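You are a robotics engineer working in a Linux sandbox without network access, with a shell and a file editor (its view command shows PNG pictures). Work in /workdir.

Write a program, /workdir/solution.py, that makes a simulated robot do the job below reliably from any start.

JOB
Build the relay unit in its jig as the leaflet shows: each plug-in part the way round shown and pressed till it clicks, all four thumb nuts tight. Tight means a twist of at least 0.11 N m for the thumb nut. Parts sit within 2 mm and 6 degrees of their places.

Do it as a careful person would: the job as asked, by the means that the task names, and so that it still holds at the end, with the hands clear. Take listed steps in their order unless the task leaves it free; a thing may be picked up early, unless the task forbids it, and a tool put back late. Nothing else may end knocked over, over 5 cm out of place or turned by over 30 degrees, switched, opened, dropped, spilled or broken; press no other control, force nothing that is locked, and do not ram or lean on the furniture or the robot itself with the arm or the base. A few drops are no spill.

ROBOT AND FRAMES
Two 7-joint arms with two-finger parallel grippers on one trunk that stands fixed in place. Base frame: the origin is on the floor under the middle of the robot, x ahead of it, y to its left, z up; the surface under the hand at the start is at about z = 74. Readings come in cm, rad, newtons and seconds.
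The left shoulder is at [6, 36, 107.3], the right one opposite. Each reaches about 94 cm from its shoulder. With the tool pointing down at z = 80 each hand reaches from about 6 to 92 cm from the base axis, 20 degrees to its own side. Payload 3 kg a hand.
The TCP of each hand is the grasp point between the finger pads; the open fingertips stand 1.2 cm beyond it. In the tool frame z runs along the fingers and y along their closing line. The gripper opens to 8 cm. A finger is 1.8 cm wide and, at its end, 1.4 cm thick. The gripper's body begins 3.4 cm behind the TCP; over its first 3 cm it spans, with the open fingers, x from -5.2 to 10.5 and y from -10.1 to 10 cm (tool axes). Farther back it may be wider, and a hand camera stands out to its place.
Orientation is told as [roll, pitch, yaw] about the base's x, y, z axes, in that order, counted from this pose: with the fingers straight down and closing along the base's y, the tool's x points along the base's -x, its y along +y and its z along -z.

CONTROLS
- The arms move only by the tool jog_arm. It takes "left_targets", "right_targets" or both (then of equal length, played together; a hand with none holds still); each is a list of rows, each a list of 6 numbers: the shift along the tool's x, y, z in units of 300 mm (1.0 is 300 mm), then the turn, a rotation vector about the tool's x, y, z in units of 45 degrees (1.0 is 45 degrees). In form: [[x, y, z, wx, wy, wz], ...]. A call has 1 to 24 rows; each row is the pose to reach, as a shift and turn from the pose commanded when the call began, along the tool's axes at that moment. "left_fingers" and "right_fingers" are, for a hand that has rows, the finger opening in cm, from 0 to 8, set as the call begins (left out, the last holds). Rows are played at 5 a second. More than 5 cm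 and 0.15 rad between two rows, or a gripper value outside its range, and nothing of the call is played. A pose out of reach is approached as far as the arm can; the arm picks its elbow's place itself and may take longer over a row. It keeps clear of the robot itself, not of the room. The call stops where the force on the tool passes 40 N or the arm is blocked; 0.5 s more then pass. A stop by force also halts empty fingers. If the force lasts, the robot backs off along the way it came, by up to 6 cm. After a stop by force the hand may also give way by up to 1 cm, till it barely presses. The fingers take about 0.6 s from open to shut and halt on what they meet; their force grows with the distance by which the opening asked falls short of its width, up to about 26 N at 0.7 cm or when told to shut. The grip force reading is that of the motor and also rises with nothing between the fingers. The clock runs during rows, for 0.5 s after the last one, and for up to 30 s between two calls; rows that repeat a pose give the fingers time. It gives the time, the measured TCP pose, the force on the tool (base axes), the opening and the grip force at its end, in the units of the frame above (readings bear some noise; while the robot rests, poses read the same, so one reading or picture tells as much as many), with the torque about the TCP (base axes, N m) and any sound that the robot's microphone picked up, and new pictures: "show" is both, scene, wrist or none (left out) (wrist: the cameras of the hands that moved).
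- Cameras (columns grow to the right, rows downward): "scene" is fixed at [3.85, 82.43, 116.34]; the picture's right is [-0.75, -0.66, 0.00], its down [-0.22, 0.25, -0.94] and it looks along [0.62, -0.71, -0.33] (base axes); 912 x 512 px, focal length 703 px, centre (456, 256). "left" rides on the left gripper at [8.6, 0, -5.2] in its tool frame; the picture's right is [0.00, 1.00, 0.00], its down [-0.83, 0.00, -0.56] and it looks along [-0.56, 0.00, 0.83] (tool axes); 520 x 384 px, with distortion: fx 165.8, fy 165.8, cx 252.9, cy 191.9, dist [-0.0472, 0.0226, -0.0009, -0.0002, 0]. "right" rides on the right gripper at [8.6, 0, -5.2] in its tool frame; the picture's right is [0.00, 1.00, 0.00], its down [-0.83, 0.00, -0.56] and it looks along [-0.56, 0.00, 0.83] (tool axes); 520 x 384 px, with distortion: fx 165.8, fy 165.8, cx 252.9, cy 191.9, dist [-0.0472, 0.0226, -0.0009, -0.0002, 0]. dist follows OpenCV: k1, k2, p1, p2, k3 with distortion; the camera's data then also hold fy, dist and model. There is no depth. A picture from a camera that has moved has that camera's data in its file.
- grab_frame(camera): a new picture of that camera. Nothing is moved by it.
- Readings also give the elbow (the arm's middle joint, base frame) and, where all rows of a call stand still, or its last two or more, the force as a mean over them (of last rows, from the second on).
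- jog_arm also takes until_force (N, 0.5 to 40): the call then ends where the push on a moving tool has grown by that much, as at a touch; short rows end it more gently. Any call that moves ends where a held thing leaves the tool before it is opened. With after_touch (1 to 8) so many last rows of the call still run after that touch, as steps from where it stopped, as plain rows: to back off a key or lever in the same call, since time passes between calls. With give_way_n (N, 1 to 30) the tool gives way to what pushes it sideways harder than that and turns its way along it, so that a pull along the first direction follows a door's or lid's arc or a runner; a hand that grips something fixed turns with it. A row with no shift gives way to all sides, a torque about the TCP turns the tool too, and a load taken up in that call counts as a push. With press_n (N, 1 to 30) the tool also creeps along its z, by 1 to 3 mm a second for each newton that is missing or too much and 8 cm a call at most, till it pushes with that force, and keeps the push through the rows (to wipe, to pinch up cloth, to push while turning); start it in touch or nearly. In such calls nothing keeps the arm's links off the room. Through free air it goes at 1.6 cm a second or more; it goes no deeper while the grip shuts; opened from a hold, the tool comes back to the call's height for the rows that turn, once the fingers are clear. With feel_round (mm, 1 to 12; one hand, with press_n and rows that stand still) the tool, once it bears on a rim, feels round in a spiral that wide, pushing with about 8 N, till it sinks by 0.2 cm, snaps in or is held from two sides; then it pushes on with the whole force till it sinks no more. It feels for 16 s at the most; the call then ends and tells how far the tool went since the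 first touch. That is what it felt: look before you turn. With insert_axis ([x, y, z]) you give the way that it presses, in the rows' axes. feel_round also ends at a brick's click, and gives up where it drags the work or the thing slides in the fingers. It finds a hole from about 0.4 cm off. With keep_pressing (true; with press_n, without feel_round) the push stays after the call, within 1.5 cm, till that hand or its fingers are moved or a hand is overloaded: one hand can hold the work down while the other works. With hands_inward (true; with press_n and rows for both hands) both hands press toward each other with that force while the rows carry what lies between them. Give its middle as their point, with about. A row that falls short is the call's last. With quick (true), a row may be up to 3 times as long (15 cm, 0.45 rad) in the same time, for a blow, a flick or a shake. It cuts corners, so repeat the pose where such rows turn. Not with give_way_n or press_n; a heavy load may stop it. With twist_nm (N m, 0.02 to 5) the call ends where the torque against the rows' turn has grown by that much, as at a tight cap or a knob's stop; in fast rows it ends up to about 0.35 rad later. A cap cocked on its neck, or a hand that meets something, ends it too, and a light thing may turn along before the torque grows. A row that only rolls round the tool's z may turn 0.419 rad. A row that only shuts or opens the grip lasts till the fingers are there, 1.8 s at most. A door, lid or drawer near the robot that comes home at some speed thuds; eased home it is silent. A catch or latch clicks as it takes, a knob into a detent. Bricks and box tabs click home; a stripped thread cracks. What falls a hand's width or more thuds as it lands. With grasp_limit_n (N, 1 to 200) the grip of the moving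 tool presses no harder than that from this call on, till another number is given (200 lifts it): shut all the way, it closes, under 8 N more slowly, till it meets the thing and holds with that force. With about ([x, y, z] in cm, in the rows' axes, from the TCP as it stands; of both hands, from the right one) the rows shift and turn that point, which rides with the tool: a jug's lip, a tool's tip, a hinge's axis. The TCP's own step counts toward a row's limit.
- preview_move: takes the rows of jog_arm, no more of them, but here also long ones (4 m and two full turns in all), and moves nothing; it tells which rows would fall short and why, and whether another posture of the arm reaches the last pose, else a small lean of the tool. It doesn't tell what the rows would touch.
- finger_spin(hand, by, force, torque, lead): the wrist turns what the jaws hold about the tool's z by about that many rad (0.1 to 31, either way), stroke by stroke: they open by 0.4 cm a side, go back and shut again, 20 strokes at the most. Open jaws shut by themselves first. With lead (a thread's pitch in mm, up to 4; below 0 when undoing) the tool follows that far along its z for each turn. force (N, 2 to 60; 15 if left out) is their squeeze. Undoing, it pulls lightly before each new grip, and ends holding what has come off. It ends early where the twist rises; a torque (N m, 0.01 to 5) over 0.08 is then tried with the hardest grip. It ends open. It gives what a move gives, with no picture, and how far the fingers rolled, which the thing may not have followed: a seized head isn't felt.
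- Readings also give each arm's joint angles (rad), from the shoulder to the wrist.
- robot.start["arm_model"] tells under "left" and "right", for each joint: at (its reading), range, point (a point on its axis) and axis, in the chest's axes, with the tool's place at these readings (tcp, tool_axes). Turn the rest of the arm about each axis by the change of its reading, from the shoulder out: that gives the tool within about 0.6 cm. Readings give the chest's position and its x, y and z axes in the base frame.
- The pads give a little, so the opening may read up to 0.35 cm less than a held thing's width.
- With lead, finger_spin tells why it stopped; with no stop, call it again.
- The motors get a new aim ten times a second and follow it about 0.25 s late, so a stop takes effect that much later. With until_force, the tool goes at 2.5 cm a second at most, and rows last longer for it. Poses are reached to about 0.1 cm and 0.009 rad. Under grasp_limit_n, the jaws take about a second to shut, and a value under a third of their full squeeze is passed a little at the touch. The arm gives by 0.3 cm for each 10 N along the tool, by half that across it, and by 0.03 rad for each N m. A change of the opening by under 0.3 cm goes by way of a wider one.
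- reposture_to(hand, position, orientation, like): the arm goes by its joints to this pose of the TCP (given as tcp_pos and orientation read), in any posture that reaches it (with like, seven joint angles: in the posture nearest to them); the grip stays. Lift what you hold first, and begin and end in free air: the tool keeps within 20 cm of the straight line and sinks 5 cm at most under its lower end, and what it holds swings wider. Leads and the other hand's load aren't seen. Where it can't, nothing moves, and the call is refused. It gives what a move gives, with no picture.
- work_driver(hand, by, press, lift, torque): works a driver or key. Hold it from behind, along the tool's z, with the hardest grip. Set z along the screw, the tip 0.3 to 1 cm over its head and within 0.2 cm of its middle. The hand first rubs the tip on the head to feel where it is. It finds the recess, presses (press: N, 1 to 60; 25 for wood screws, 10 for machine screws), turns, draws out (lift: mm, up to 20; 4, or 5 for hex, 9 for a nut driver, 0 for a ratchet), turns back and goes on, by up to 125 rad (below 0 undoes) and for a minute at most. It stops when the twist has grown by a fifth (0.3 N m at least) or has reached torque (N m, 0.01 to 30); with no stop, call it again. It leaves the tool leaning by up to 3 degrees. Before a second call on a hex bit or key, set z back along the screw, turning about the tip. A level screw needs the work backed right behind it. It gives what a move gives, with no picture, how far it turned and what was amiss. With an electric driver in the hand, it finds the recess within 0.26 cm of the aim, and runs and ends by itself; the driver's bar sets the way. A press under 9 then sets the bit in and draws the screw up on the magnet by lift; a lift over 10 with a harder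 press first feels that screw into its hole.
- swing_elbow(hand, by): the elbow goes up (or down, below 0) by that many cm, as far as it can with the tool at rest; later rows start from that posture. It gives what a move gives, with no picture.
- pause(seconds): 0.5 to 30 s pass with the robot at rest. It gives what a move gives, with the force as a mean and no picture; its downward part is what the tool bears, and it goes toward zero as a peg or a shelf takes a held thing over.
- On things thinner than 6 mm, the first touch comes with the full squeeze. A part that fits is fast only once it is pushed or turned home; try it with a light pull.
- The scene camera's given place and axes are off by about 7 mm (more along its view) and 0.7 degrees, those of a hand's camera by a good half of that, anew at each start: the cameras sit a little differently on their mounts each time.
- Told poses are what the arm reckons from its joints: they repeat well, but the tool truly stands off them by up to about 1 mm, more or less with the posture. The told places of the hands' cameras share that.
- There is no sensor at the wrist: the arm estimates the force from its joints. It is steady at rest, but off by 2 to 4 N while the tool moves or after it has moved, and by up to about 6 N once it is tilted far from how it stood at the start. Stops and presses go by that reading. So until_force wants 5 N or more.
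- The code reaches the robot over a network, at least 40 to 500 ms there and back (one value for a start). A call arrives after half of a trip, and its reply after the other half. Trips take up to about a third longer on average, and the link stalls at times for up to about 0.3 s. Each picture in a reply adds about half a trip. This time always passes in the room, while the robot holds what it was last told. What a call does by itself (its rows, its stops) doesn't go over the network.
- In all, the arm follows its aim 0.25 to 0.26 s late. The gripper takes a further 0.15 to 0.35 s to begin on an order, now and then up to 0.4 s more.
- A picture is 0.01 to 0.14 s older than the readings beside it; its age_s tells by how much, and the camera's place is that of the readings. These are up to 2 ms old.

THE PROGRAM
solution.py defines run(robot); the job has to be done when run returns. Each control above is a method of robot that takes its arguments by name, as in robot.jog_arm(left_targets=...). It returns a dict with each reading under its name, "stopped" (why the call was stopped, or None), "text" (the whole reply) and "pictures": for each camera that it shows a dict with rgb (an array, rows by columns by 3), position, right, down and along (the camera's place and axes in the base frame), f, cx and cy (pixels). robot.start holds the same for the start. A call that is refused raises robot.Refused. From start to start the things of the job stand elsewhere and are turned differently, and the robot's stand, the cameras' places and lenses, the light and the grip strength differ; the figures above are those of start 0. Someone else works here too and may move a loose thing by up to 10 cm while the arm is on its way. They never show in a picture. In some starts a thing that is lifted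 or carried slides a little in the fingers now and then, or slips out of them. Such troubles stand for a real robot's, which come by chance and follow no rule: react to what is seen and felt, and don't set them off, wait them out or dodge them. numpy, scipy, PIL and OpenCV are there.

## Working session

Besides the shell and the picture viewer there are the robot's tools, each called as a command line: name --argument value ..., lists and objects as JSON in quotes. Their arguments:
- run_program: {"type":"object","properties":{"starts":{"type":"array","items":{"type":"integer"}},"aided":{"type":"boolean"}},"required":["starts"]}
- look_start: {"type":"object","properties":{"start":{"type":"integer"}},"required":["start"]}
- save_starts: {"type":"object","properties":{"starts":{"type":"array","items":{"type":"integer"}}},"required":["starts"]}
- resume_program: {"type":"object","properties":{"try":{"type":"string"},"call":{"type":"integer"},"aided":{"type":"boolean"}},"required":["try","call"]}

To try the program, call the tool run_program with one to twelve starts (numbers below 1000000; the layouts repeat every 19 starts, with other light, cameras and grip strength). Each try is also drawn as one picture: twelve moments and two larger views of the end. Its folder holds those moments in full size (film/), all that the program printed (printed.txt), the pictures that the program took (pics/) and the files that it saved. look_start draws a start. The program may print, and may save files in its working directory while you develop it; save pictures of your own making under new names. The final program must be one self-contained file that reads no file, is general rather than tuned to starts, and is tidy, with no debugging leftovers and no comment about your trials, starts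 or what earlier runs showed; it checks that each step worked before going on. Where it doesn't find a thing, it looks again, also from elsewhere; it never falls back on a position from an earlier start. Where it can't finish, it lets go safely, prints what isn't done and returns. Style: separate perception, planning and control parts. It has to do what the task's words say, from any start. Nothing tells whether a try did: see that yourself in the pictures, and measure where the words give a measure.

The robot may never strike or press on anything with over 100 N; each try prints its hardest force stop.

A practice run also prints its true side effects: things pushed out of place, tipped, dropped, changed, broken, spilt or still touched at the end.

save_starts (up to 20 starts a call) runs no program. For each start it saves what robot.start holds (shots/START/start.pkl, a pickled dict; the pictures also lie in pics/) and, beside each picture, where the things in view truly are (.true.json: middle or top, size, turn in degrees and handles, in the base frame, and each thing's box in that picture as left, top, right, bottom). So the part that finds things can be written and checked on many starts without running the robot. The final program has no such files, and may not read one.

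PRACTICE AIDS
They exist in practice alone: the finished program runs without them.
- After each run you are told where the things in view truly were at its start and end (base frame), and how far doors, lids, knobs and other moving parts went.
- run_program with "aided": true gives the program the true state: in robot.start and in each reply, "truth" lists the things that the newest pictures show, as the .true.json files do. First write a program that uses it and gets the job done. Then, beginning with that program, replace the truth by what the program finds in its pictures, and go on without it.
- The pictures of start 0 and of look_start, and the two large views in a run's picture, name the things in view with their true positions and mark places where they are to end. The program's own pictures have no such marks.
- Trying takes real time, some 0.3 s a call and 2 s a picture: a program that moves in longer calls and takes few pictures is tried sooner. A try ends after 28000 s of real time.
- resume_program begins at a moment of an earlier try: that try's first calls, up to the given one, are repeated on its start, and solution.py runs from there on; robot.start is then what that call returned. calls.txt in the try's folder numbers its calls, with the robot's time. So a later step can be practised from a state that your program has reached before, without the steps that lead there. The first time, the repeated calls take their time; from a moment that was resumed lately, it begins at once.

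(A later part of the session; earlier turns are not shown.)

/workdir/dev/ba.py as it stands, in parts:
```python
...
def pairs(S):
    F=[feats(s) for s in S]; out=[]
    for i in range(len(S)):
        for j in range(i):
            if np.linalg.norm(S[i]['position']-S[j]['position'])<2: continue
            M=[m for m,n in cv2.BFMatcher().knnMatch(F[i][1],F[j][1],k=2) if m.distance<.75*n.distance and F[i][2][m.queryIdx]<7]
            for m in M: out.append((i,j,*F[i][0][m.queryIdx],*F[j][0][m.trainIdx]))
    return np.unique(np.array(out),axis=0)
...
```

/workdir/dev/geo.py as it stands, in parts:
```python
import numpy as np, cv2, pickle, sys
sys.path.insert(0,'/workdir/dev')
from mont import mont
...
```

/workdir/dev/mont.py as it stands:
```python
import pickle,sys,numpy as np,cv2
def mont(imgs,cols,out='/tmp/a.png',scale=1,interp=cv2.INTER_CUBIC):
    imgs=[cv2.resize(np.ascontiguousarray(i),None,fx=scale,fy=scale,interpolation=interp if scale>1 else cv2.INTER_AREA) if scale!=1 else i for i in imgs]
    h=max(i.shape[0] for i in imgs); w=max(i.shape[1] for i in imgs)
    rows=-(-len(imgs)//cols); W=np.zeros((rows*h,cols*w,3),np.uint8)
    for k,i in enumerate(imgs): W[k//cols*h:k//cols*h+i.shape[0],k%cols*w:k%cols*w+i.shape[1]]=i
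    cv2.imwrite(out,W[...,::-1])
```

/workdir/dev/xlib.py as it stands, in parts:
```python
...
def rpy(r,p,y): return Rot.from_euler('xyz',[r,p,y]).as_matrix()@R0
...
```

View /tmp/a.png

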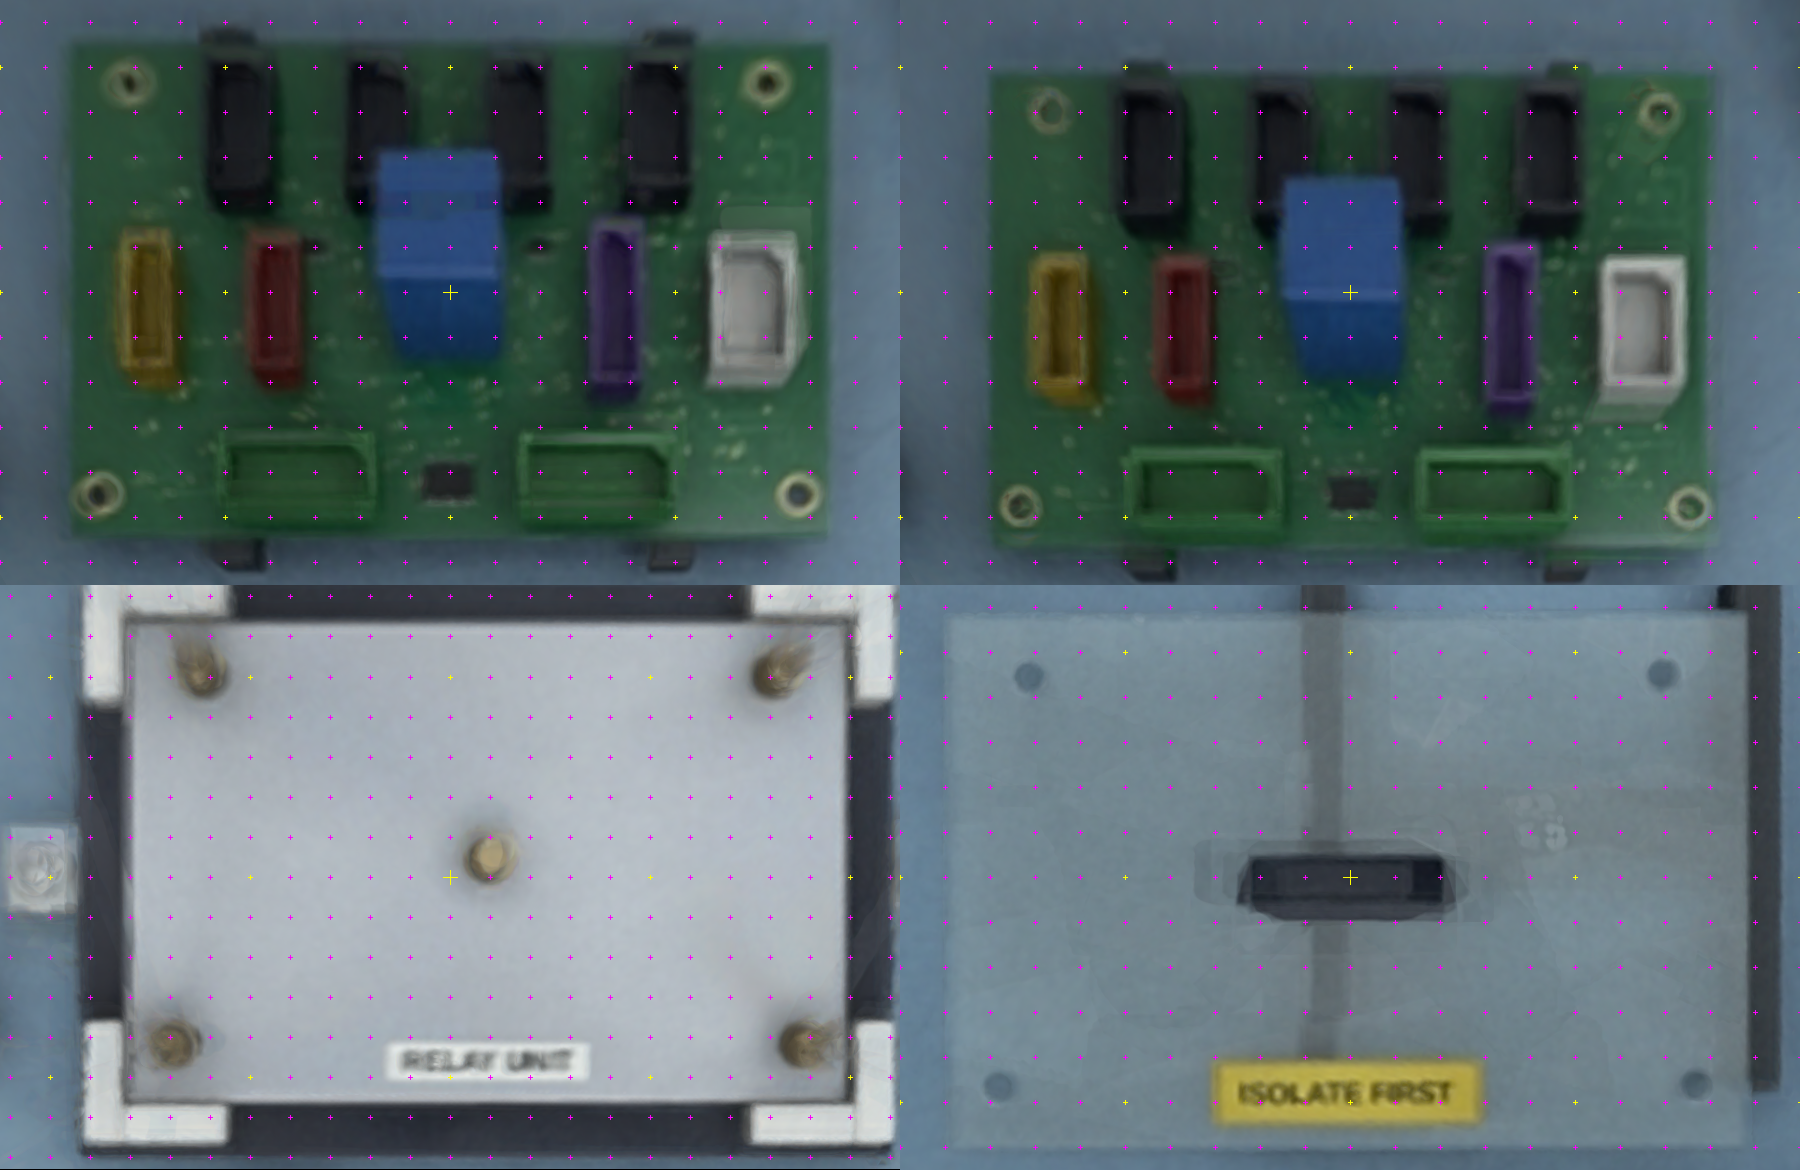

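```bash
mkdir -p /workdir/src && cd /workdir && cat > src/a_geometry.py <<'EOF'
"""Builds the relay unit in its jig, in the order and the way round that the leaflet shows.

Parts of this file: geometry, catalogue (what the things look like), perception, planning,
control, and the job. Lengths are in cm, poses are 4 x 4 matrices in the robot's base frame.
"""
import itertools
from dataclasses import dataclass, field

import cv2
import numpy as np
from scipy.spatial.transform import Rotation

# =============================================================================================
# Geometry
# =============================================================================================

X, Y, Z = np.eye(3)


def pose(rotation=np.eye(3), position=(0, 0, 0)):
    result = np.eye(4)
    result[:3, :3] = rotation
    result[:3, 3] = position
    return result


def shift(x=0.0, y=0.0, z=0.0):
    return pose(position=(x, y, z))


def turn(axis, degrees):
    return pose(Rotation.from_rotvec(np.radians(degrees) * np.asarray(axis)).as_matrix())


def inverse(frame):
    return pose(frame[:3, :3].T, -frame[:3, 3] @ frame[:3, :3])


def carry(frame, points):
    """Points given in a frame, told in the frame's parent."""
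    return np.asarray(points) @ frame[:3, :3].T + frame[:3, 3]


def from_step(step):
    """The pose for a shift and a rotation vector."""
    return pose(Rotation.from_rotvec(step[3:]).as_matrix(), step[:3])


def step_between(start, end):
    """Shift and rotation vector that lead from one pose to another, in the first one's axes."""
    relative = inverse(start) @ end
    return np.r_[relative[:3, 3], Rotation.from_matrix(relative[:3, :3]).as_rotvec()]


def separation(first, second):
    """Distance (cm) and angle (degrees) between two poses."""
    step = step_between(first, second)
    return length(step[:3]), np.degrees(length(step[3:]))


def length(vectors):
    return np.linalg.norm(vectors, axis=-1)


def unit(vectors):
    return vectors / np.maximum(length(vectors), 1e-9)[..., None]


def heading(vector):
    return np.degrees(np.arctan2(vector[1], vector[0]))


def lean(frame):
    """Angle between a frame's z axis and the vertical, in degrees."""
    return np.degrees(np.arccos(np.clip(frame[2, 2], -1, 1)))


def wrapped(degrees):
    return (degrees + 180) % 360 - 180


@dataclass
class Solid:
    """A box, or an upright cylinder that fills it."""
    colour: str
    centre: np.ndarray
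    half: np.ndarray
    is_round: bool = False


def box(colour, x, y, width, depth, bottom, top):
    return Solid(colour, np.array([x, y, (bottom + top) / 2]),
                 np.array([width, depth, top - bottom]) / 2)


def cylinder(colour, x, y, diameter, bottom, top):
    solid = box(colour, x, y, diameter, diameter, bottom, top)
    solid.is_round = True
    return solid


def spread(half, pitch):
    """Evenly spaced values within +-half that keep off the ends."""
    count = max(1, round(2 * half / pitch))
    return ((np.arange(count) + 0.5) / count * 2 - 1) * half


class Shape:
    """A rigid thing made of solids, with the queries that seeing and planning need."""

    def __init__(self, solids, pitch=0.25):
        self.solids, self.pitch = solids, pitch
        self.colours = [solid.colour for solid in solids]
        self.centres = np.array([solid.centre for solid in solids], np.float32)
        self.halves = np.array([solid.half for solid in solids], np.float32)
        self.is_round = np.array([solid.is_round for solid in solids])
        self.low = (self.centres - self.halves).min(0).astype(float)
        self.high = (self.centres + self.halves).max(0).astype(float)
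        self.middle = (self.low + self.high) / 2
        self.radius = length(self.high - self.low) / 2
        self.corners = np.array(list(itertools.product(*zip(self.low, self.high))))
        self.fixed_edges = np.array([[*point, *tangent, index]
                                     for index, solid in enumerate(solids)
                                     for point, tangent in self._edges_of(solid)])

    def _edges_of(self, solid):
        sides = [(-half, half) if half > 0.03 else (0.0,) for half in solid.half]
        if solid.is_round:
            for angle in spread(np.pi, min(self.pitch / solid.half[0], 0.6)):
                out = np.array([np.cos(angle), np.sin(angle), 0])
                for height in sides[2]:
                    yield solid.centre + solid.half[0] * out + height * Z, np.cross(Z, out)
            return
        for axis in np.flatnonzero(solid.half > 0.16):
            places = list(sides)
            places[axis] = spread(solid.half[axis] - 0.08, self.pitch)
            for offset in itertools.product(*places):
                yield solid.centre + offset, np.eye(3)[axis]

    def edges(self, eye):
        """Points on the edges and on the cylinders' outlines: place, tangent, solid's index."""
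        rows = [self.fixed_edges]
        for index in np.flatnonzero(self.is_round & (self.halves[:, 2] > 0.12)):
            centre, half = self.centres[index], self.halves[index]
            towards = (eye - centre) * [1, 1, 0]
            cosine = half[0] / max(length(towards), 1e-6)
            if cosine < 0.9:
                across = np.cross(Z, unit(towards)) * np.sqrt(1 - cosine ** 2)
                rows.append([[*centre + half[0] * (cosine * unit(towards) + side * across) + z * Z,
                              *Z, index]
                             for side in (-1, 1) for z in spread(half[2], min(self.pitch, 0.3))])
        rows = np.vstack(rows)
        return rows[:, :3], rows[:, 3:6], rows[:, 6].astype(int)

    def cast(self, eye, rays):
        """For each ray: how far it goes (inf on a miss) and the solid that it meets (or -1)."""
        rays = np.where(abs(rays) < 1e-6, 1e-6, rays).astype(np.float32)
        offsets = (self.centres - eye).astype(np.float32)
        enter, leave = [], []
        for axis in range(3):
            middle = offsets[:, axis] / rays[:, axis, None]
            reach = self.halves[:, axis] / abs(rays[:, axis, None])
            enter.append(middle - reach)
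            leave.append(middle + reach)
        if self.is_round.any():
            flat, radius = offsets[self.is_round, :2], self.halves[self.is_round, 0]
            square = (rays[:, :2] ** 2).sum(1)[:, None]
            middle = rays[:, :2] @ flat.T / square
            inside = middle ** 2 - ((flat ** 2).sum(1) - radius ** 2) / square
            reach = np.sign(inside) * np.sqrt(abs(inside))
            enter[0][:, self.is_round], leave[0][:, self.is_round] = middle - reach, middle + reach
        enter = np.maximum(np.maximum(enter[0], enter[1]), enter[2])
        leave = np.minimum(np.minimum(leave[0], leave[1]), leave[2])
        enter[(enter > leave) | (enter < 0)] = np.inf
        distance = enter.min(1)
        return distance, np.where(np.isfinite(distance), enter.argmin(1), -1)

    def distance(self, points):
        """Signed distance from each point to the nearest solid."""
        offsets = abs(points.astype(np.float32)[:, None] - self.centres)
        beyond = offsets - self.halves
        if self.is_round.any():
            radial = length(offsets[:, self.is_round, :2]) - self.halves[self.is_round, 0]
            beyond[:, self.is_round, 0], beyond[:, self.is_round, 1] = radial, -1e3
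        return (length(np.maximum(beyond, 0)) + np.minimum(beyond.max(2), 0)).min(1)
EOF
cat > src/b_catalogue.py <<'EOF'


# =============================================================================================
# Catalogue. Each thing's frame has its origin under its middle, with the axes of the leaflet's
# view from above: x to the right, y to the back.
# =============================================================================================

STUDS = [(-7.1, 4.6), (7.1, 4.6), (-7.8, -4.6), (7.8, -4.6)]
CORNERS = list(itertools.product((-1, 1), repeat=2))
EOF
cat > src/c_views.py <<'EOF'


# =============================================================================================
# Perception
# =============================================================================================

MAT_COLOUR = np.array([92.0, 118.0, 142.0])
HUES = {'orange': (24, 10, 0.33), 'red': (358, 13, 0.35), 'yellow': (49, 10, 0.4),
        'brass': (42, 10, 0.3), 'green': (126, 24, 0.27), 'purple': (268, 22, 0.25),
        'blue': (218, 11, 0.53)}
COLOURS = [*HUES, 'black', 'white', 'grey', 'any']


def ramp(values, zero, one):
    return np.clip((values - zero) / (one - zero), 0, 1)


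def likeness(rgb):
    """How much each balanced pixel looks like each of COLOURS, from 0 to 1."""
    hue, saturation, value = np.moveaxis(cv2.cvtColor(rgb, cv2.COLOR_RGB2HSV), 2, 0)
    chroma = saturation * value
    layers = [ramp(abs(wrapped(hue - centre)), 1.5 * width, 0.8 * width)
              * ramp(saturation, least - 0.08, least + 0.08) * ramp(chroma, 7, 16)
              for centre, width, least in HUES.values()]
    neutral = ramp(saturation, 0.25, 0.13)
    layers += [ramp(value, 66, 36) * ramp(chroma, 26, 14), neutral * ramp(value, 75, 125),
               neutral * ramp(value, 30, 60), np.full_like(value, 0.5)]
    return np.stack(layers, 2)


class View:
    """A picture with its camera's place and lens."""

    def __init__(self, picture, camera, mount=np.eye(4), gains=None, blockers=()):
        self.camera, self.blockers = camera, list(blockers)
        axes = np.c_[picture['right'], picture['down'], picture['along']]
        self.told = pose(Rotation.from_matrix(axes).as_matrix(), picture['position'])
        self.pose = self.told @ mount
        self.focal = np.array([picture['f'], picture.get('fy', picture['f'])])
        self.centre = np.array([picture['cx'], picture['cy']]) - 0.5
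        self.distortion = np.array(picture.get('dist', np.zeros(5)), float)
        self.raw = np.asarray(picture['rgb'], np.uint8)
        self.size = np.array(self.raw.shape[1::-1])
        self.gains = np.ones(3, np.float32) if gains is None else np.float32(gains)

    @property
    def eye(self):
        return self.pose[:3, 3]

    def project(self, points):
        local = (points - self.eye) @ self.pose[:3, :3]
        depth = np.maximum(local[..., 2], 0.2 * length(local))
        x, y = local[..., 0] / depth, local[..., 1] / depth
        k1, k2, p1, p2, k3 = self.distortion
        square = x * x + y * y
        radial = 1 + square * (k1 + square * (k2 + square * k3))
        bent = [x * radial + 2 * p1 * x * y + p2 * (square + 2 * x * x),
                y * radial + 2 * p2 * x * y + p1 * (square + 2 * y * y)]
        return np.stack(bent, -1) * self.focal + self.centre

    def rays(self, pixels):
        bent = ((np.asarray(pixels, float) - self.centre) / self.focal).reshape(-1, 1, 2)
        flat = cv2.undistortPointsIter(bent, np.eye(3), self.distortion, None, None,
                                       (cv2.TERM_CRITERIA_COUNT, 20, 0)).reshape(-1, 2)
        return unit(np.c_[flat, np.ones(len(flat))]) @ self.pose[:3, :3].T

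    def contains(self, pixels, margin=3):
        return ((pixels > margin) & (pixels < self.size - 1 - margin)).all(-1)

    def sample(self, pixels):
        """Balanced colours at a 2-d array of pixel places."""
        return cv2.remap(self.raw, pixels.astype(np.float32), None, cv2.INTER_LINEAR,
                         borderMode=cv2.BORDER_REPLICATE).astype(np.float32) * self.gains

    def free_range(self, rays, others=()):
        """How far each ray gets before the hands or the other things stop it."""
        result = np.full(len(rays), np.inf)
        for shape, place in [*self.blockers, *others]:
            towards = carry(place, shape.middle) - self.eye
            near = rays @ towards > np.sqrt(max(towards @ towards - shape.radius ** 2, 0))
            near |= length(towards) < shape.radius
            if near.any():
                reach, _ = shape.cast(carry(inverse(place), self.eye), rays[near] @ place[:3, :3])
                result[near] = np.minimum(result[near], reach)
        return result


@dataclass
class EdgeMatches:
    """Points of a shape's edges, and how far (pixels) from each the picture shows an edge."""
    points: np.ndarray
    slopes: np.ndarray
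    offsets: np.ndarray
    weights: np.ndarray
    solids: np.ndarray
    is_outline: np.ndarray


def visible_edges(view, shape, place, others):
    """Edge points in sight: place, pixel, normal in the picture, solid, solids to either side."""
    eye = carry(inverse(place), view.eye)
    local, tangents, solids = shape.edges(eye)
    points = carry(place, local)
    pixels = view.project(points)
    along = view.project(carry(place, local + 0.01 * tangents)) - pixels
    ranges = length(local - eye)
    keep = view.contains(pixels) & (length(along) * ranges > 0.003 * view.focal[0])
    keep[keep] = shape.cast(eye, unit(local[keep] - eye))[0] > ranges[keep] - 0.06
    if not keep.any():
        return None
    points, pixels, solids, ranges = points[keep], pixels[keep], solids[keep], ranges[keep]
    normals = unit(along[keep])[:, ::-1] * [1, -1]
    keep, beside = np.ones(len(points), bool), []
    for side in (-1, 1):
        beside.append(shape.cast(eye, view.rays(pixels + side * normals) @ place[:3, :3])[1])
        keep &= view.free_range(view.rays(pixels + 2 * side * normals), others) > ranges - 0.4
    beside = np.stack(beside, 1)
    keep &= (beside == solids[:, None]).any(1)
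    return [each[keep] for each in (points, pixels, normals, solids, beside)] if keep.any() else None


def match_edges(view, shape, place, reach, others=()):
    """Looks across each visible edge of the shape, up to reach pixels, for the picture's edge."""
    edges = visible_edges(view, shape, place, others)
    if edges is None:
        return None
    points, pixels, normals, solids, beside = edges
    offsets = np.arange(-np.ceil(reach) - 2, np.ceil(reach) + 2.1, 0.5)
    lines = pixels[:, None] + offsets[:, None] * normals[:, None]
    aside = normals[:, None, ::-1] * [1, -1]
    profiles = sum(view.sample(lines + k * aside) for k in (-1.2, -0.4, 0.4, 1.2)) / 4
    contrast = length(profiles[:, 5:-3] + profiles[:, 6:-2] - profiles[:, 3:-5] - profiles[:, 2:-6]) / 3
    offsets = offsets[4:-4]

    codes = np.array([COLOURS.index(colour) for colour in [*shape.colours, 'any']])[beside]
    alike, rows = likeness(profiles), np.arange(len(points))
    first, second = alike[rows, :, codes[:, 0]], alike[rows, :, codes[:, 1]]
    is_outline = codes[:, 0] != codes[:, 1]
    change = first[:, :-8] - first[:, 8:] + second[:, 8:] - second[:, :-8]
    fitting = np.where(is_outline[:, None], np.clip(0.2 + change, 0.03, 1),
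                       0.02 + first[:, :-8] * first[:, 8:])
    merit = contrast / (contrast + 8) * fitting
    merit[:, [0, -1]] = 0
    merit[:, 1:-1] *= (contrast[:, 1:-1] >= contrast[:, :-2]) & (contrast[:, 1:-1] > contrast[:, 2:])
    best = np.clip((merit * np.exp(-(offsets / reach) ** 2)).argmax(1), 1, len(offsets) - 2)
    before, peak, after = (contrast[rows, best + k] for k in (-1, 0, 1))
    fine = np.clip(0.25 * (after - before) / np.maximum(2 * peak - before - after, 1e-6), -0.25, 0.25)
    slopes = np.stack([((view.project(points + 0.01 * axis) - pixels) * normals).sum(1) / 0.01
                       for axis in (X, Y, Z)], 1)
    weights = merit[rows, best] * ramp(peak, 1.0, 3.0) * np.where(is_outline, 1, 0.4)
    return EdgeMatches(points, slopes, offsets[best] + fine, weights, solids, is_outline)


def leverage(matches, frame):
    """Pixels by which the matched points move for a small step of a frame that carries them."""
    slopes = matches.slopes @ frame[:3, :3]
    return np.c_[slopes, np.cross(carry(inverse(frame), matches.points), slopes)]


def robust_solve(jacobian, offsets, weights, stiffness, pull, scale):
    """Least squares that ignores outliers; stiffness draws the unknowns towards pull."""
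    step = np.zeros(len(pull))
    for width in (2 * scale, scale, scale, scale):
        trust = weights / (1 + ((offsets - jacobian @ step) / width) ** 2) ** 2 / max(scale, 0.7) ** 2
        information = jacobian.T @ (jacobian * trust[:, None]) + stiffness
        step = np.linalg.solve(information, jacobian.T @ (trust * offsets) + stiffness @ pull)
    return step, information


@dataclass
class Fit:
    """A pose found from edges, the share of outline that the pictures bear out, and its spread."""
    pose: np.ndarray
    support: float = 0.0
    covariance: np.ndarray = field(default_factory=lambda: np.eye(6))


def stiffness_of(shifts, degrees, axes=np.eye(3)):
    """The weight of a prior that allows these shifts and turns about the given axes."""
    spreads = np.r_[np.ones(3) * shifts, np.radians(np.ones(3) * degrees)]
    both = np.kron(np.eye(2), axes)
    return both @ np.diag(spreads ** -2.0) @ both.T


def fit_pose(views, shape, guess, reaches=(6, 4, 2.5, 1.5), stiffness=None, others=(), prior=None):
    """Refines a pose until the shape's edges lie on those in the pictures."""
    place, prior = guess, guess if prior is None else prior
    full = np.eye(6 + 3 * len(views)) / 0.02 ** 2
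    full[:6, :6] = stiffness_of(1.0, 20) if stiffness is None else stiffness
    for reach in reaches:
        found = [(k, match_edges(view, shape, place, reach, others)) for k, view in enumerate(views)]
        found = [(k, matches) for k, matches in found if matches is not None]
        if not found:
            return Fit(guess)
        jacobian = np.vstack([np.c_[leverage(matches, place), np.kron(np.eye(len(views))[k], matches.slopes)]
                              for k, matches in found])
        offsets, weights, is_outline = (np.concatenate([getattr(matches, name) for _, matches in found])
                                        for name in ('offsets', 'weights', 'is_outline'))
        pull = np.r_[step_between(place, prior), np.zeros(3 * len(views))]
        step, information = robust_solve(jacobian, offsets, weights, full, pull, 0.5 * reach)
        place = place @ from_step(step[:6])
    borne_out = ramp(weights, 0.02, 0.15) * ramp(abs(offsets - jacobian @ step), 1.2, 0.5)
    support = borne_out[is_outline].sum() / max(is_outline.sum(), 8)
    return Fit(place, support, np.linalg.inv(information)[:6, :6])
EOF
cat > dev/lib.py <<'EOF'
import sys,glob,pickle,json,time,os
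os.environ.setdefault('OPENBLAS_NUM_THREADS','1')
sys.path.insert(0,'/workdir/dev')
from mont import mont
for _f in sorted(glob.glob('/workdir/src/*.py')): exec(compile(open(_f).read(),_f,'exec'))
np.set_printoptions(precision=3,suppress=True,linewidth=170)
def overlay(view,items,zoom=4,pad=12,others=(),size=None):
    px=np.vstack([view.project(carry(p,s.corners)) for s,p in items])
    lo=np.clip(px.min(0)-pad,0,view.size-8).astype(int); hi=np.maximum(np.clip(px.max(0)+pad,0,view.size).astype(int),lo+8)
    if size: zoom=size/max(hi-lo)
    im=cv2.resize(view.raw[lo[1]:hi[1],lo[0]:hi[0]],None,fx=zoom,fy=zoom,interpolation=cv2.INTER_CUBIC)
    for s,p in items:
        e=visible_edges(view,s,p,others)
        if e is None: continue
        for q in e[1]:
            c=((q-lo+.5)*zoom-.5); cv2.circle(im,(int(c[0]*8),int(c[1]*8)),5,(255,0,255),-1,cv2.LINE_AA,3)
    return im if view.camera=='scene' else im[::-1,::-1].copy()
def shape_fit(groups,make,par,free,mounts,iters=(4,3,2,1.5,1.5),fit_mount=False,vsd=(.05,.1),verbose=True):
    """groups: list of [views,pose]; joint fit of poses, per-view error, shape parameters, mounts"""
    par=dict(par); cams=sorted(mounts); V=[(g,v) for g in range(len(groups)) for v in groups[g][0]]
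    dv=np.zeros((len(V),6)); n=6*len(groups)+6*len(cams)+6*len(V)+len(free); o1=6*len(groups); o2=o1+6*len(cams); o3=o2+6*len(V)
    for reach in iters:
        sh=make(par); alt=[make(dict(par,**{k:par[k]+1e-2})) for k in free]; J=[];O=[];W=[]
        for i,(g,v) in enumerate(V):
            key=getattr(v,'key',v.camera)
            v.pose=v.told@mounts[key]@from_step(dv[i]); P=groups[g][1]
            m=match_edges(v,sh,P,reach)
            if m is None: continue
            j=np.zeros((len(m.points),n)); j[:,6*g:6*g+6]=leverage(m,P); c=cams.index(key)
            j[:,o1+6*c:o1+6*c+6]=j[:,o2+6*i:o2+6*i+6]=-leverage(m,v.pose)
            loc=carry(inverse(P),m.points); u=(loc-sh.centres[m.solids])/sh.halves[m.solids]
            for k,a in enumerate(alt): j[:,o3+k]=(((a.centres[m.solids]+u*a.halves[m.solids]-loc)/1e-2)*(m.slopes@P[:3,:3])).sum(1)
            J.append(j);O.append(m.offsets);W.append(m.weights)
        J=np.vstack(J);O=np.concatenate(O);W=np.concatenate(W)
        sd=np.r_[[2,2,2,.3,.3,.3]*len(groups),([.4]*3+[.01]*3 if fit_mount else [1e-6]*6)*len(cams),([vsd[0]]*3+[np.radians(vsd[1])]*3)*len(V),[.3]*len(free)]
        pull=np.zeros(n); pull[o2:o3]=-dv.ravel()
        st,inf=robust_solve(J,O,W,np.diag(sd**-2.),pull,.5*reach)
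        for g in range(len(groups)): groups[g][1]=groups[g][1]@from_step(st[6*g:6*g+6])
        for c,k in enumerate(cams): mounts[k]=mounts[k]@from_step(st[o1+6*c:o1+6*c+6])
        dv+=st[o2:o3].reshape(-1,6)
        for k,f in enumerate(free): par[f]+=st[o3+k]
    e=np.sqrt(np.diag(np.linalg.inv(inf)))
    if verbose: print('res %.3f'%(1.48*np.median(abs(O-J@st)[W>.2])),' '.join('%s=%.3f(%.0f)'%(f,par[f],1000*e[o3+k]) for k,f in enumerate(free)))
    return par,dv
EOF
cat > /tmp/t.py <<'EOF'
import sys; sys.path.insert(0,'/workdir/dev')
from lib import *
from types import SimpleNamespace as NS
from xlib import rpy
A=pickle.load(open('runs/005_start1/shots.pkl','rb'))[:-2]+pickle.load(open('runs/004_start1/shots.pkl','rb'))
mounts={'left':from_step(np.r_[-.12,-.15,.3,np.radians([-.1,.3,.06])]),'right':from_step(np.r_[-.02,.3,.1,np.radians([.1,.55,.2])])}
hand=Shape([box('any',0,0,6,20,-10,-3.4)]+[box('any',0,s*4.8,2.2,2,-1.2,1.4) for s in (-1,1)]+[box('any',0,s*5.6,2.4,3,-4,0) for s in (-1,1)],2)
def V(n): return [View(s,s['cam'],mounts[s['cam']],blockers=[(hand,pose(rpy(*s['last'][s['cam']+'_orientation']),s['last'][s['cam']+'_tcp_pos']))]) for s in A if s['name']==n]
def jig(p):
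    p=NS(**p); S=[box('black',0,0,p.jw,p.jd,p.j0,p.j1),box('white',0,0,18,12,p.j1,0),cylinder('brass',0,0,p.md,0,p.ch)]
    for x,y in STUDS: S+=[cylinder('brass',np.sign(x)*(p.bx if y>0 else p.fx),np.sign(y)*p.sy,p.cd,0,p.ch),cylinder('grey',np.sign(x)*(p.bx if y>0 else p.fx),np.sign(y)*p.sy,p.sd,p.ch,p.sh)]
    for a,b in CORNERS:
        S+=[box('white',a*(p.ox-p.lx/2),b*(p.oy-p.lw/2),p.lx,p.lw,p.j1,p.lh),box('white',a*(p.ox-p.lw/2),b*(p.oy-p.lw/2-p.ly/2),p.lw,p.ly-p.lw,p.j1,p.lh)]
    return Shape(S,.5)
par=dict(jw=20.6,jd=14.6,j0=-1.2,j1=-.4,md=1,ch=.8,bx=7.1,fx=7.8,sy=4.6,cd=1.1,sd=.48,sh=6.4,ox=10.1,oy=7.1,lx=3.6,ly=3.1,lw=1,lh=.1)
if __name__=='__main__':
    G=[[V('jig'),shift(60.4,-11,75.2)@turn(Z,-90)]]
    G[0][1]=fit_pose(G[0][0],jig(par),G[0][1]).pose
    par,dv=shape_fit(G,jig,par,list(par),mounts,fit_mount=True,iters=(4,3,3,2,2,1.5,1.5)); print(step_between(np.eye(4),G[0][1])); print(dv.std(0)*[1,1,1,57,57,57])
    for k in mounts: print(k,step_between(np.eye(4),mounts[k])*[1,1,1,57.3,57.3,57.3])
    for v in G[0][0]:
        v.pose=v.told@mounts[v.camera]; f=fit_pose([v],jig(par),G[0][1],(3,2,1.5)); print(v.camera,step_between(G[0][1],f.pose)*[1,1,1,57,57,57],'%.2f'%f.support)
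    mont([overlay(G[0][0][i],[(jig(par),G[0][1])],size=900) for i in (2,14)],2)
EOF
cp /tmp/t.py dev/m_jig.py; time python3 /tmp/t.py
```

```text
res 0.266 jw=21.036(15) jd=15.005(13) j0=-1.157(25) j1=-0.462(14) md=1.023(16) ch=0.838(18) bx=7.127(6) fx=7.839(6) sy=4.619(4) cd=1.128(8) sd=0.473(5) sh=6.036(13) ox=10.031(7) oy=7.019(6) lx=3.451(14) ly=2.972(12) lw=0.910(8) lh=0.251(13)
[ 60.404 -10.982  75.235   0.      0.001  -1.573]
[0.032 0.028 0.025 0.041 0.035 0.024]
left [-0.179 -0.102  0.312 -0.141  0.289  0.293]
right [ 0.011  0.306 -0.074 -0.05   0.486  0.265]
right [ 0.027 -0.005 -0.002  0.059  0.039  0.07 ] 0.89
right [0.007 0.038 0.018 0.076 0.026 0.029] 0.88
right [ 0.041 -0.022  0.023 -0.142  0.006 -0.025] 0.92
right [ 0.061 -0.031 -0.005  0.027 -0.033 -0.004] 0.88
right [ 0.055  0.044  0.02  -0.054  0.076  0.007] 0.91
right [ 0.009  0.05  -0.03   0.104 -0.075 -0.015] 0.84
left [-0.05  -0.009 -0.009 -0.052  0.083 -0.025] 0.85
left [-0.042  0.006 -0.013 -0.011 -0.095  0.028] 0.89
left [-0.062 -0.073  0.006  0.085  0.016  0.025] 0.89
left [-0.111 -0.107 -0.008  0.037 -0.041  0.006] 0.87
left [-0.105  0.035  0.005  0.051  0.034  0.028] 0.88
left [-0.049  0.046 -0.004  0.032  0.052 -0.019] 0.81
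right [ 0.069 -0.018  0.009  0.144 -0.031 -0.003] 0.92
right [ 0.033  0.    -0.004 -0.084 -0.096 -0.017] 0.89
right [ 0.02  -0.011 -0.009 -0.063 -0.008  0.005] 0.88
right [ 0.041  0.027  0.007  0.002  0.04  -0.037] 0.91
right [ 0.035  0.028 -0.009 -0.007 -0.072 -0.031] 0.90
real	0m5.598s
user	0m5.074s
sys	0m0.233s
```

View /tmp/a.png

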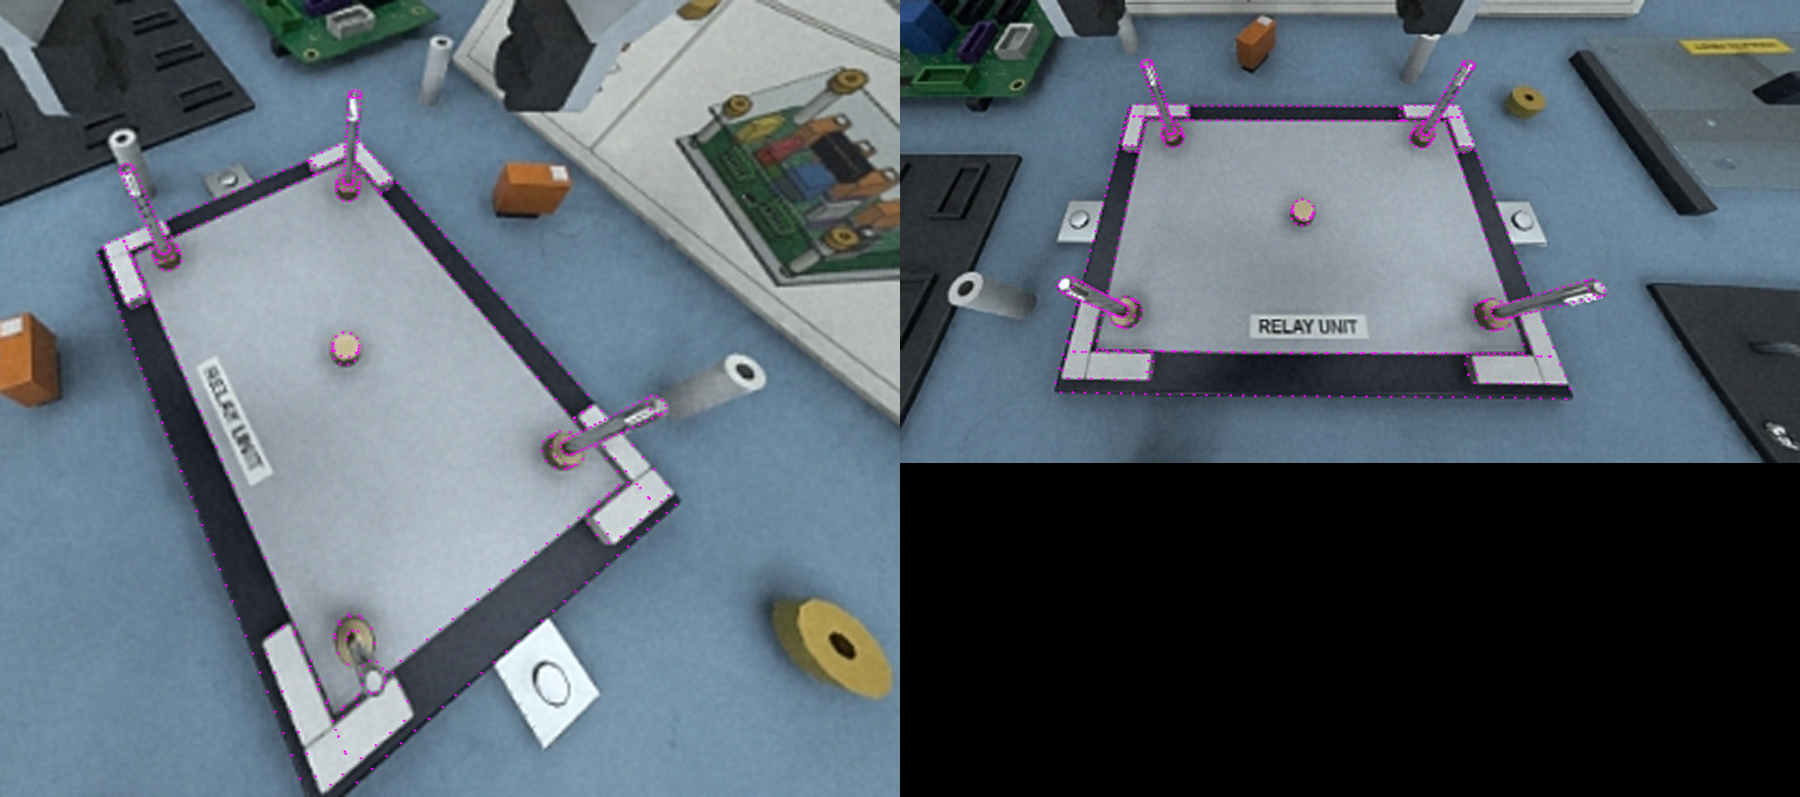

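```bash
cd /workdir && sed -i "s/box('white',0,0,18,12,p.j1,0)/box('white',0,0,p.pw,p.pd,p.j1,0)/; s/par=dict(jw=20.6.*/par=dict(pw=18,pd=12,jw=21,jd=15,j0=-1.2,j1=-.4,md=1,ch=.8,bx=7.1,fx=7.8,sy=4.6,cd=1.1,sd=.48,sh=6.0,ox=10.,oy=7.,lx=3.45,ly=2.95,lw=.9,lh=.25)/" dev/m_jig.py && cat > dev/m_all.py <<'EOF'
from m_jig import *
def groups(names,P): 
    vs=[v for n in names for v in V(n)]
    return [[[v for v in vs if v.camera==h],P.copy()] for h in ('left','right') if any(v.camera==h for v in vs)]
def sock(c,x,y,w,d,t,h): return [box(c,x+s*(w-t)/2,y,t,d,0,h) for s in (-1,1)]+[box(c,x,y+s*(d-t)/2,w,t,0,h) for s in (-1,1)]
def board(p):
    p=NS(**p); S=[box('green',0,0,p.w,p.d,-.16,0),box('blue',p.tx,p.ty,p.tw,p.td,0,p.th)]
    for x,y in STUDS: S+=[cylinder('brass',x,y,p.ro,0,.01),cylinder('any',x,y,p.ri,0,.02)]
    for x in (-p.r2,-p.r1,p.r1,p.r2): S+=sock('black',x,p.ry,p.rw,p.rd,p.t,p.rh)
    for x in (-p.gx,p.gx): S+=sock('green',x,p.gy,p.gw,p.gd,p.t,p.gh)
    S+=sock('yellow',p.yx,p.fy,p.fw,p.fd,p.t,p.fh)+sock('red',p.fx,p.fy,p.fw,p.fd,p.t,p.fh)+sock('purple',p.lx,p.ly,p.lw,p.ld,p.t,p.lh)+sock('white',p.cx,p.cy,p.cw,p.cd,p.t,p.ch)
    S+=[box('black',p.ix,p.iy,p.iw,p.id,0,p.ih)]
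    return Shape(S,.3)
bp=dict(w=17,d=11,tx=0,ty=-.3,tw=2.4,td=2.4,th=2.8,ro=1,ri=.6,r1=1.5,r2=4.5,ry=2.85,rw=1.35,rd=2.8,t=.18,rh=.9,gx=3.2,gy=-4.3,gw=3.3,gd=1.5,gh=.9,yx=-6.4,fx=-3.7,fy=-.7,fw=1.1,fd=2.9,fh=.9,lx=3.6,ly=-.7,lw=1.1,ld=3.5,lh=.9,cx=6.5,cy=-.7,cw=1.8,cd=2.8,ch=.9,ix=0,iy=-4.3,iw=1.1,id=.8,ih=.15)
def show(G): 
    for g in G: print(step_between(np.eye(4),g[1])*[1,1,1,57.3,57.3,57.3])
if __name__=='__main__':
    G=groups(['jig'],shift(60.4,-11,75.2)@turn(Z,-90))
    par,dv=shape_fit(G,jig,par,list(par),mounts,fit_mount=True,iters=(3,2,2,1.5,1.5)); show(G)
    for k in mounts: print(k,step_between(np.eye(4),mounts[k])*[1,1,1,57.3,57.3,57.3])
    pickle.dump(mounts,open('/tmp/mounts1.pkl','wb'))
    G=groups(['board'],shift(73.8,15,75.16)@turn(Z,-90))
    bp,dv=shape_fit(G,board,bp,list(bp),mounts,iters=(3,2,2,1.5,1.5)); show(G)
    ims=[overlay(G[1][0][i],[(board(bp),G[1][1])],size=900) for i in (1,)]
    def cover(p):
        p=NS(**p); S=[box('any',0,0,p.w,p.d,-.3,0),box('black',p.hx,p.hy,p.hw,p.hd,0,p.hh),box('yellow',p.lx,p.ly,p.lw,p.ld,0,.02)]
        return Shape(S+[cylinder('any',x,y,p.ri,0,.02) for x,y in STUDS],.3)
    cp=dict(w=18,d=12,hx=0,hy=0,hw=4.4,hd=1.2,hh=1.8,lx=0,ly=-4.7,lw=6,ld=1.4,ri=.7)
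    G=groups(['cover'],shift(68,-41.4,75.3)@turn(Z,90))
    cp,dv=shape_fit(G,cover,cp,list(cp),mounts,iters=(3,2,2,1.5,1.5)); show(G)
    ims+=[overlay(G[0][0][i],[(cover(cp),G[0][1])],size=900) for i in (3,)]
    mont(ims,2)
EOF
python3 dev/m_all.py
```

```text
res 0.264 pw=17.899(83) pd=11.936(56) jw=20.922(97) jd=14.925(69) j0=-1.154(25) j1=-0.462(14) md=1.017(17) ch=0.831(18) bx=7.090(33) fx=7.797(36) sy=4.594(21) cd=1.124(9) sd=0.472(5) sh=6.002(31) ox=9.976(46) oy=6.982(33) lx=3.429(21) ly=2.956(18) lw=0.907(9) lh=0.249(13)
[ 60.376 -10.85   75.249  -0.008   0.024 -89.876]
[ 60.418 -11.025  75.207  -0.005   0.043 -90.183]
left [-0.136 -0.145  0.385 -0.151  0.388  0.066]
right [-0.007  0.28   0.059 -0.039  0.442  0.3  ]
res 0.413 w=17.014(12) d=11.001(9) tx=0.007(6) ty=-0.413(8) tw=2.368(10) td=2.343(14) th=2.818(17) ro=0.973(8) ri=0.499(18) r1=1.495(5) r2=4.503(5) ry=3.074(7) rw=1.442(7) rd=2.863(12) t=0.068(4) rh=0.655(11) gx=3.203(8) gy=-4.410(7) gw=3.240(15) gd=1.432(11) gh=0.652(13) yx=-6.413(7) fx=-3.698(7) fy=-0.828(8) fw=1.016(8) fd=2.834(12) fh=1.071(13) lx=3.611(7) ly=-0.825(12) lw=1.088(12) ld=3.442(21) lh=1.042(19) cx=6.588(8) cy=-0.810(8) cw=1.647(12) cd=2.782(14) ch=0.983(15) ix=0.009(12) iy=-4.322(11) iw=1.188(23) id=0.756(19) ih=0.121(51)
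[ 73.854  15.144  75.139   0.011   0.076 -89.875]
[ 73.996  14.961  75.103   0.022   0.053 -90.142]
res 0.184 w=17.905(37) d=11.897(28) hx=-0.010(19) hy=-0.016(13) hw=4.271(25) hd=1.100(15) hh=1.787(37) lx=-0.020(17) ly=-4.748(13) lw=5.985(25) ld=1.342(12) ri=0.653(30)
[ 68.096 -41.457  75.251   0.042  -0.325  90.135]
```

View /tmp/a.png

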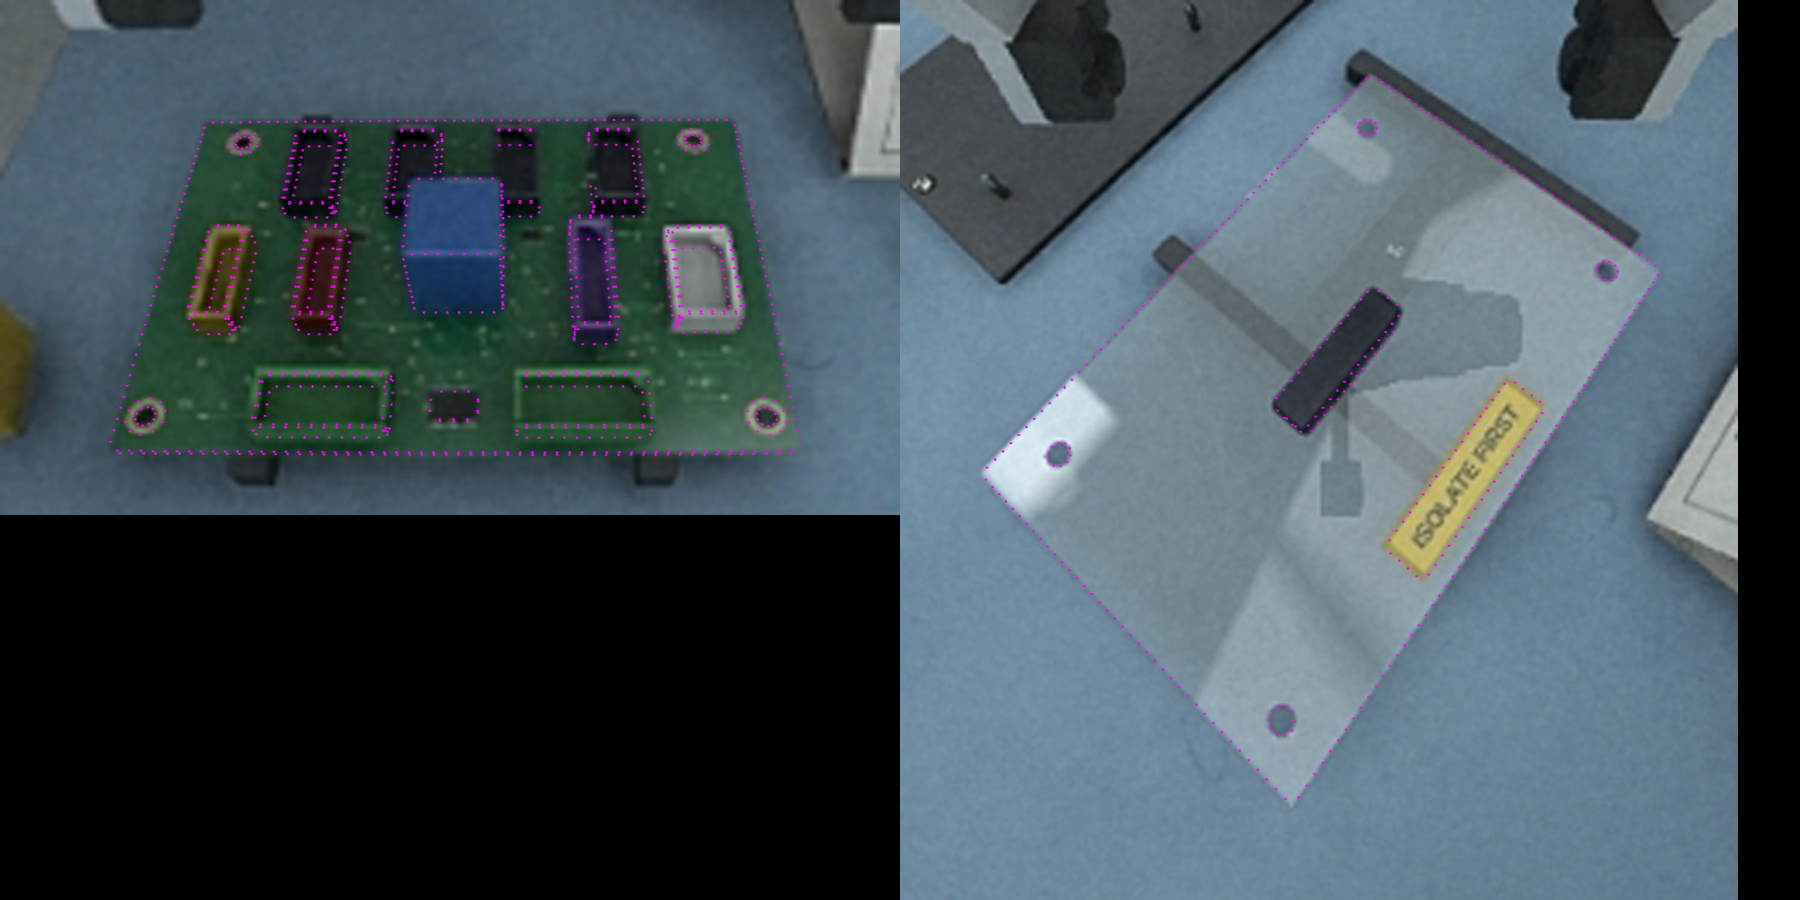

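```bash
cd /workdir && cat > dev/m_parts.py <<'EOF'
from m_all import *
mounts.update(pickle.load(open('/tmp/mounts1.pkl','rb')))
def relay(p):
    p=NS(**p); return Shape([box('orange',0,0,p.w,p.d,p.b,3),box('black',0,p.fy,p.fw,p.fd,p.f0,p.b),box('white',0,p.my,p.mw,p.md,3,3.02)])
def fuse(p,c='red'):
    p=NS(**p); return Shape([box(c,0,0,p.w,p.d,p.b,2.7),box('grey',0,p.fy,p.fw,p.fd,p.f0,p.b)]+[box('grey',0,s*p.my,p.mw,p.md,2.7,2.72) for s in (-1,1)])
def plug(p):
    p=NS(**p); return Shape([box('green',0,0,p.w,p.d,p.b,2.4),box('black',0,p.fy,p.fw,p.fd,p.f0,p.b)]+[cylinder('grey',s*p.px,p.my,p.mw,2.4,2.42) for s in np.arange(6)-2.5]+[box('black',s*p.px,-p.d/2,p.ow,.03,p.o0,p.o1) for s in np.arange(6)-2.5])
def card(p):
    p=NS(**p); return Shape([box('purple',-.35+p.w/2,0,p.w,p.d,p.b,3.5),box('purple',p.fx,0,p.fw,p.fd,0,p.b),box('grey',-.35+p.w+p.cw/2,p.cy,p.cw,p.cd,p.c0,p.c1)])
def spacer(p):
    p=NS(**p); return Shape([cylinder('white',0,0,p.d,p.b,4),cylinder('black',0,0,p.i,p.b-.02,4.02)])
def nut(p):
    p=NS(**p); return Shape([cylinder('brass',0,0,p.d,p.b,1.3),cylinder('black',0,0,p.i,p.b-.02,1.32)])
if __name__=='__main__':
  ims=[]
  for f,n,P,p in ((relay,'parts',shift(36.4,22.4,74)@turn(Z,52),dict(w=1.3,d=2.9,b=.6,fy=0,fw=.9,fd=2.3,f0=0,my=1,mw=.8,md=.6)),
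    (fuse,'parts',shift(32.6,17.3,74)@turn(Z,150),dict(w=.9,d=2.9,b=.6,fy=0,fw=.5,fd=2.3,f0=0,my=1,mw=.3,md=.4)),
    (plug,'parts',shift(40.6,18.3,74)@turn(Z,82),dict(w=3.2,d=1.5,b=.6,fy=0,fw=2.7,fd=.9,f0=0,my=.2,mw=.3,px=.5,ow=.3,o0=1,o1=1.8)),
    (card,'logic',shift(55.8,12.6,74.5)@turn(Z,-90),dict(w=.16,d=3.4,b=.6,fx=0,fw=.6,fd=3,cw=.5,cy=0,cd=2.8,c0=1,c1=3.3)),
    (spacer,'spacer',shift(33.7,-25.4,74),dict(d=1.2,b=0,i=.55)),(nut,'spacer',shift(30.2,-33.7,74),dict(d=2,b=0,i=.55))):
    G=groups([n],P); G[0][1]=fit_pose(G[0][0],f(p),P).pose
    p,dv=shape_fit(G,f,p,list(p),mounts,iters=(3,2,2,1.5,1.5),vsd=(.02,.03)); show(G)
    ims+=[[overlay(v,[(f(p),G[0][1])],size=290,pad=6) for v in (G[0][0][0],G[0][0][-2],G[0][0][-1])]]
  mont([r[k] for k in range(3) for r in ims],6)
  st=[View(s,s['cam'],mounts[s['cam']]) for s in A if s['name']=='spacer'][0]
  sc=[pickle.load(open(f'shots/{i}/start.pkl','rb')) for i in (0,7,12)]
  print([(s['left_tcp_pos'],s['right_tcp_pos']) for s in sc])
EOF
python3 dev/m_parts.py
```

```text
res 0.248 w=1.222(16) d=2.852(15) b=0.702(26) fy=-0.026(37) fw=0.994(72) fd=2.480(68) f0=0.147(55) my=0.944(18) mw=0.797(41) md=0.672(27)
[36.423 22.514 73.907  1.135  0.274 52.252]
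res 0.178 w=0.831(12) d=2.826(17) b=0.714(27) fy=0.028(75) fw=0.608(109) fd=2.306(122) f0=-0.014(76) my=1.000(300) mw=0.239(32) md=0.400(300)
[ 32.636  17.403  73.959  -0.076   0.008 149.773]
res 0.354 w=3.142(20) d=1.438(16) b=0.645(22) fy=-0.020(34) fw=2.862(71) fd=1.050(71) f0=0.023(58) my=0.199(14) mw=0.216(10) px=0.503(4) ow=0.316(25) o0=1.000(300) o1=1.800(300)
[40.574 18.387 73.994  1.043 -0.329 82.235]
res 0.382 w=0.229(13) d=3.337(25) b=0.834(85) fx=0.102(36) fw=0.437(49) fd=2.690(105) cw=0.514(15) cy=0.014(34) cd=2.804(53) c0=1.079(55) c1=3.262(27)
[ 55.829  12.812  74.41   -0.077   0.855 -89.05 ]
res 0.165 d=1.196(12) b=0.025(65) i=0.549(19)
[ 33.759 -25.398  73.969  -0.01    0.095   0.257]
res 0.173 d=1.956(16) b=-0.026(112) i=0.534(22)
[ 30.242 -33.699  73.965  -0.863  -0.479   0.067]
[([43.79, 30.55, 101.14], [48.35, -3.63, 102.44]), ([52.79, 12.4, 104.92], [58.9, -32.69, 101.81]), ([59.3, 26.12, 102.61], [61.23, -18.89, 106.05])]
```

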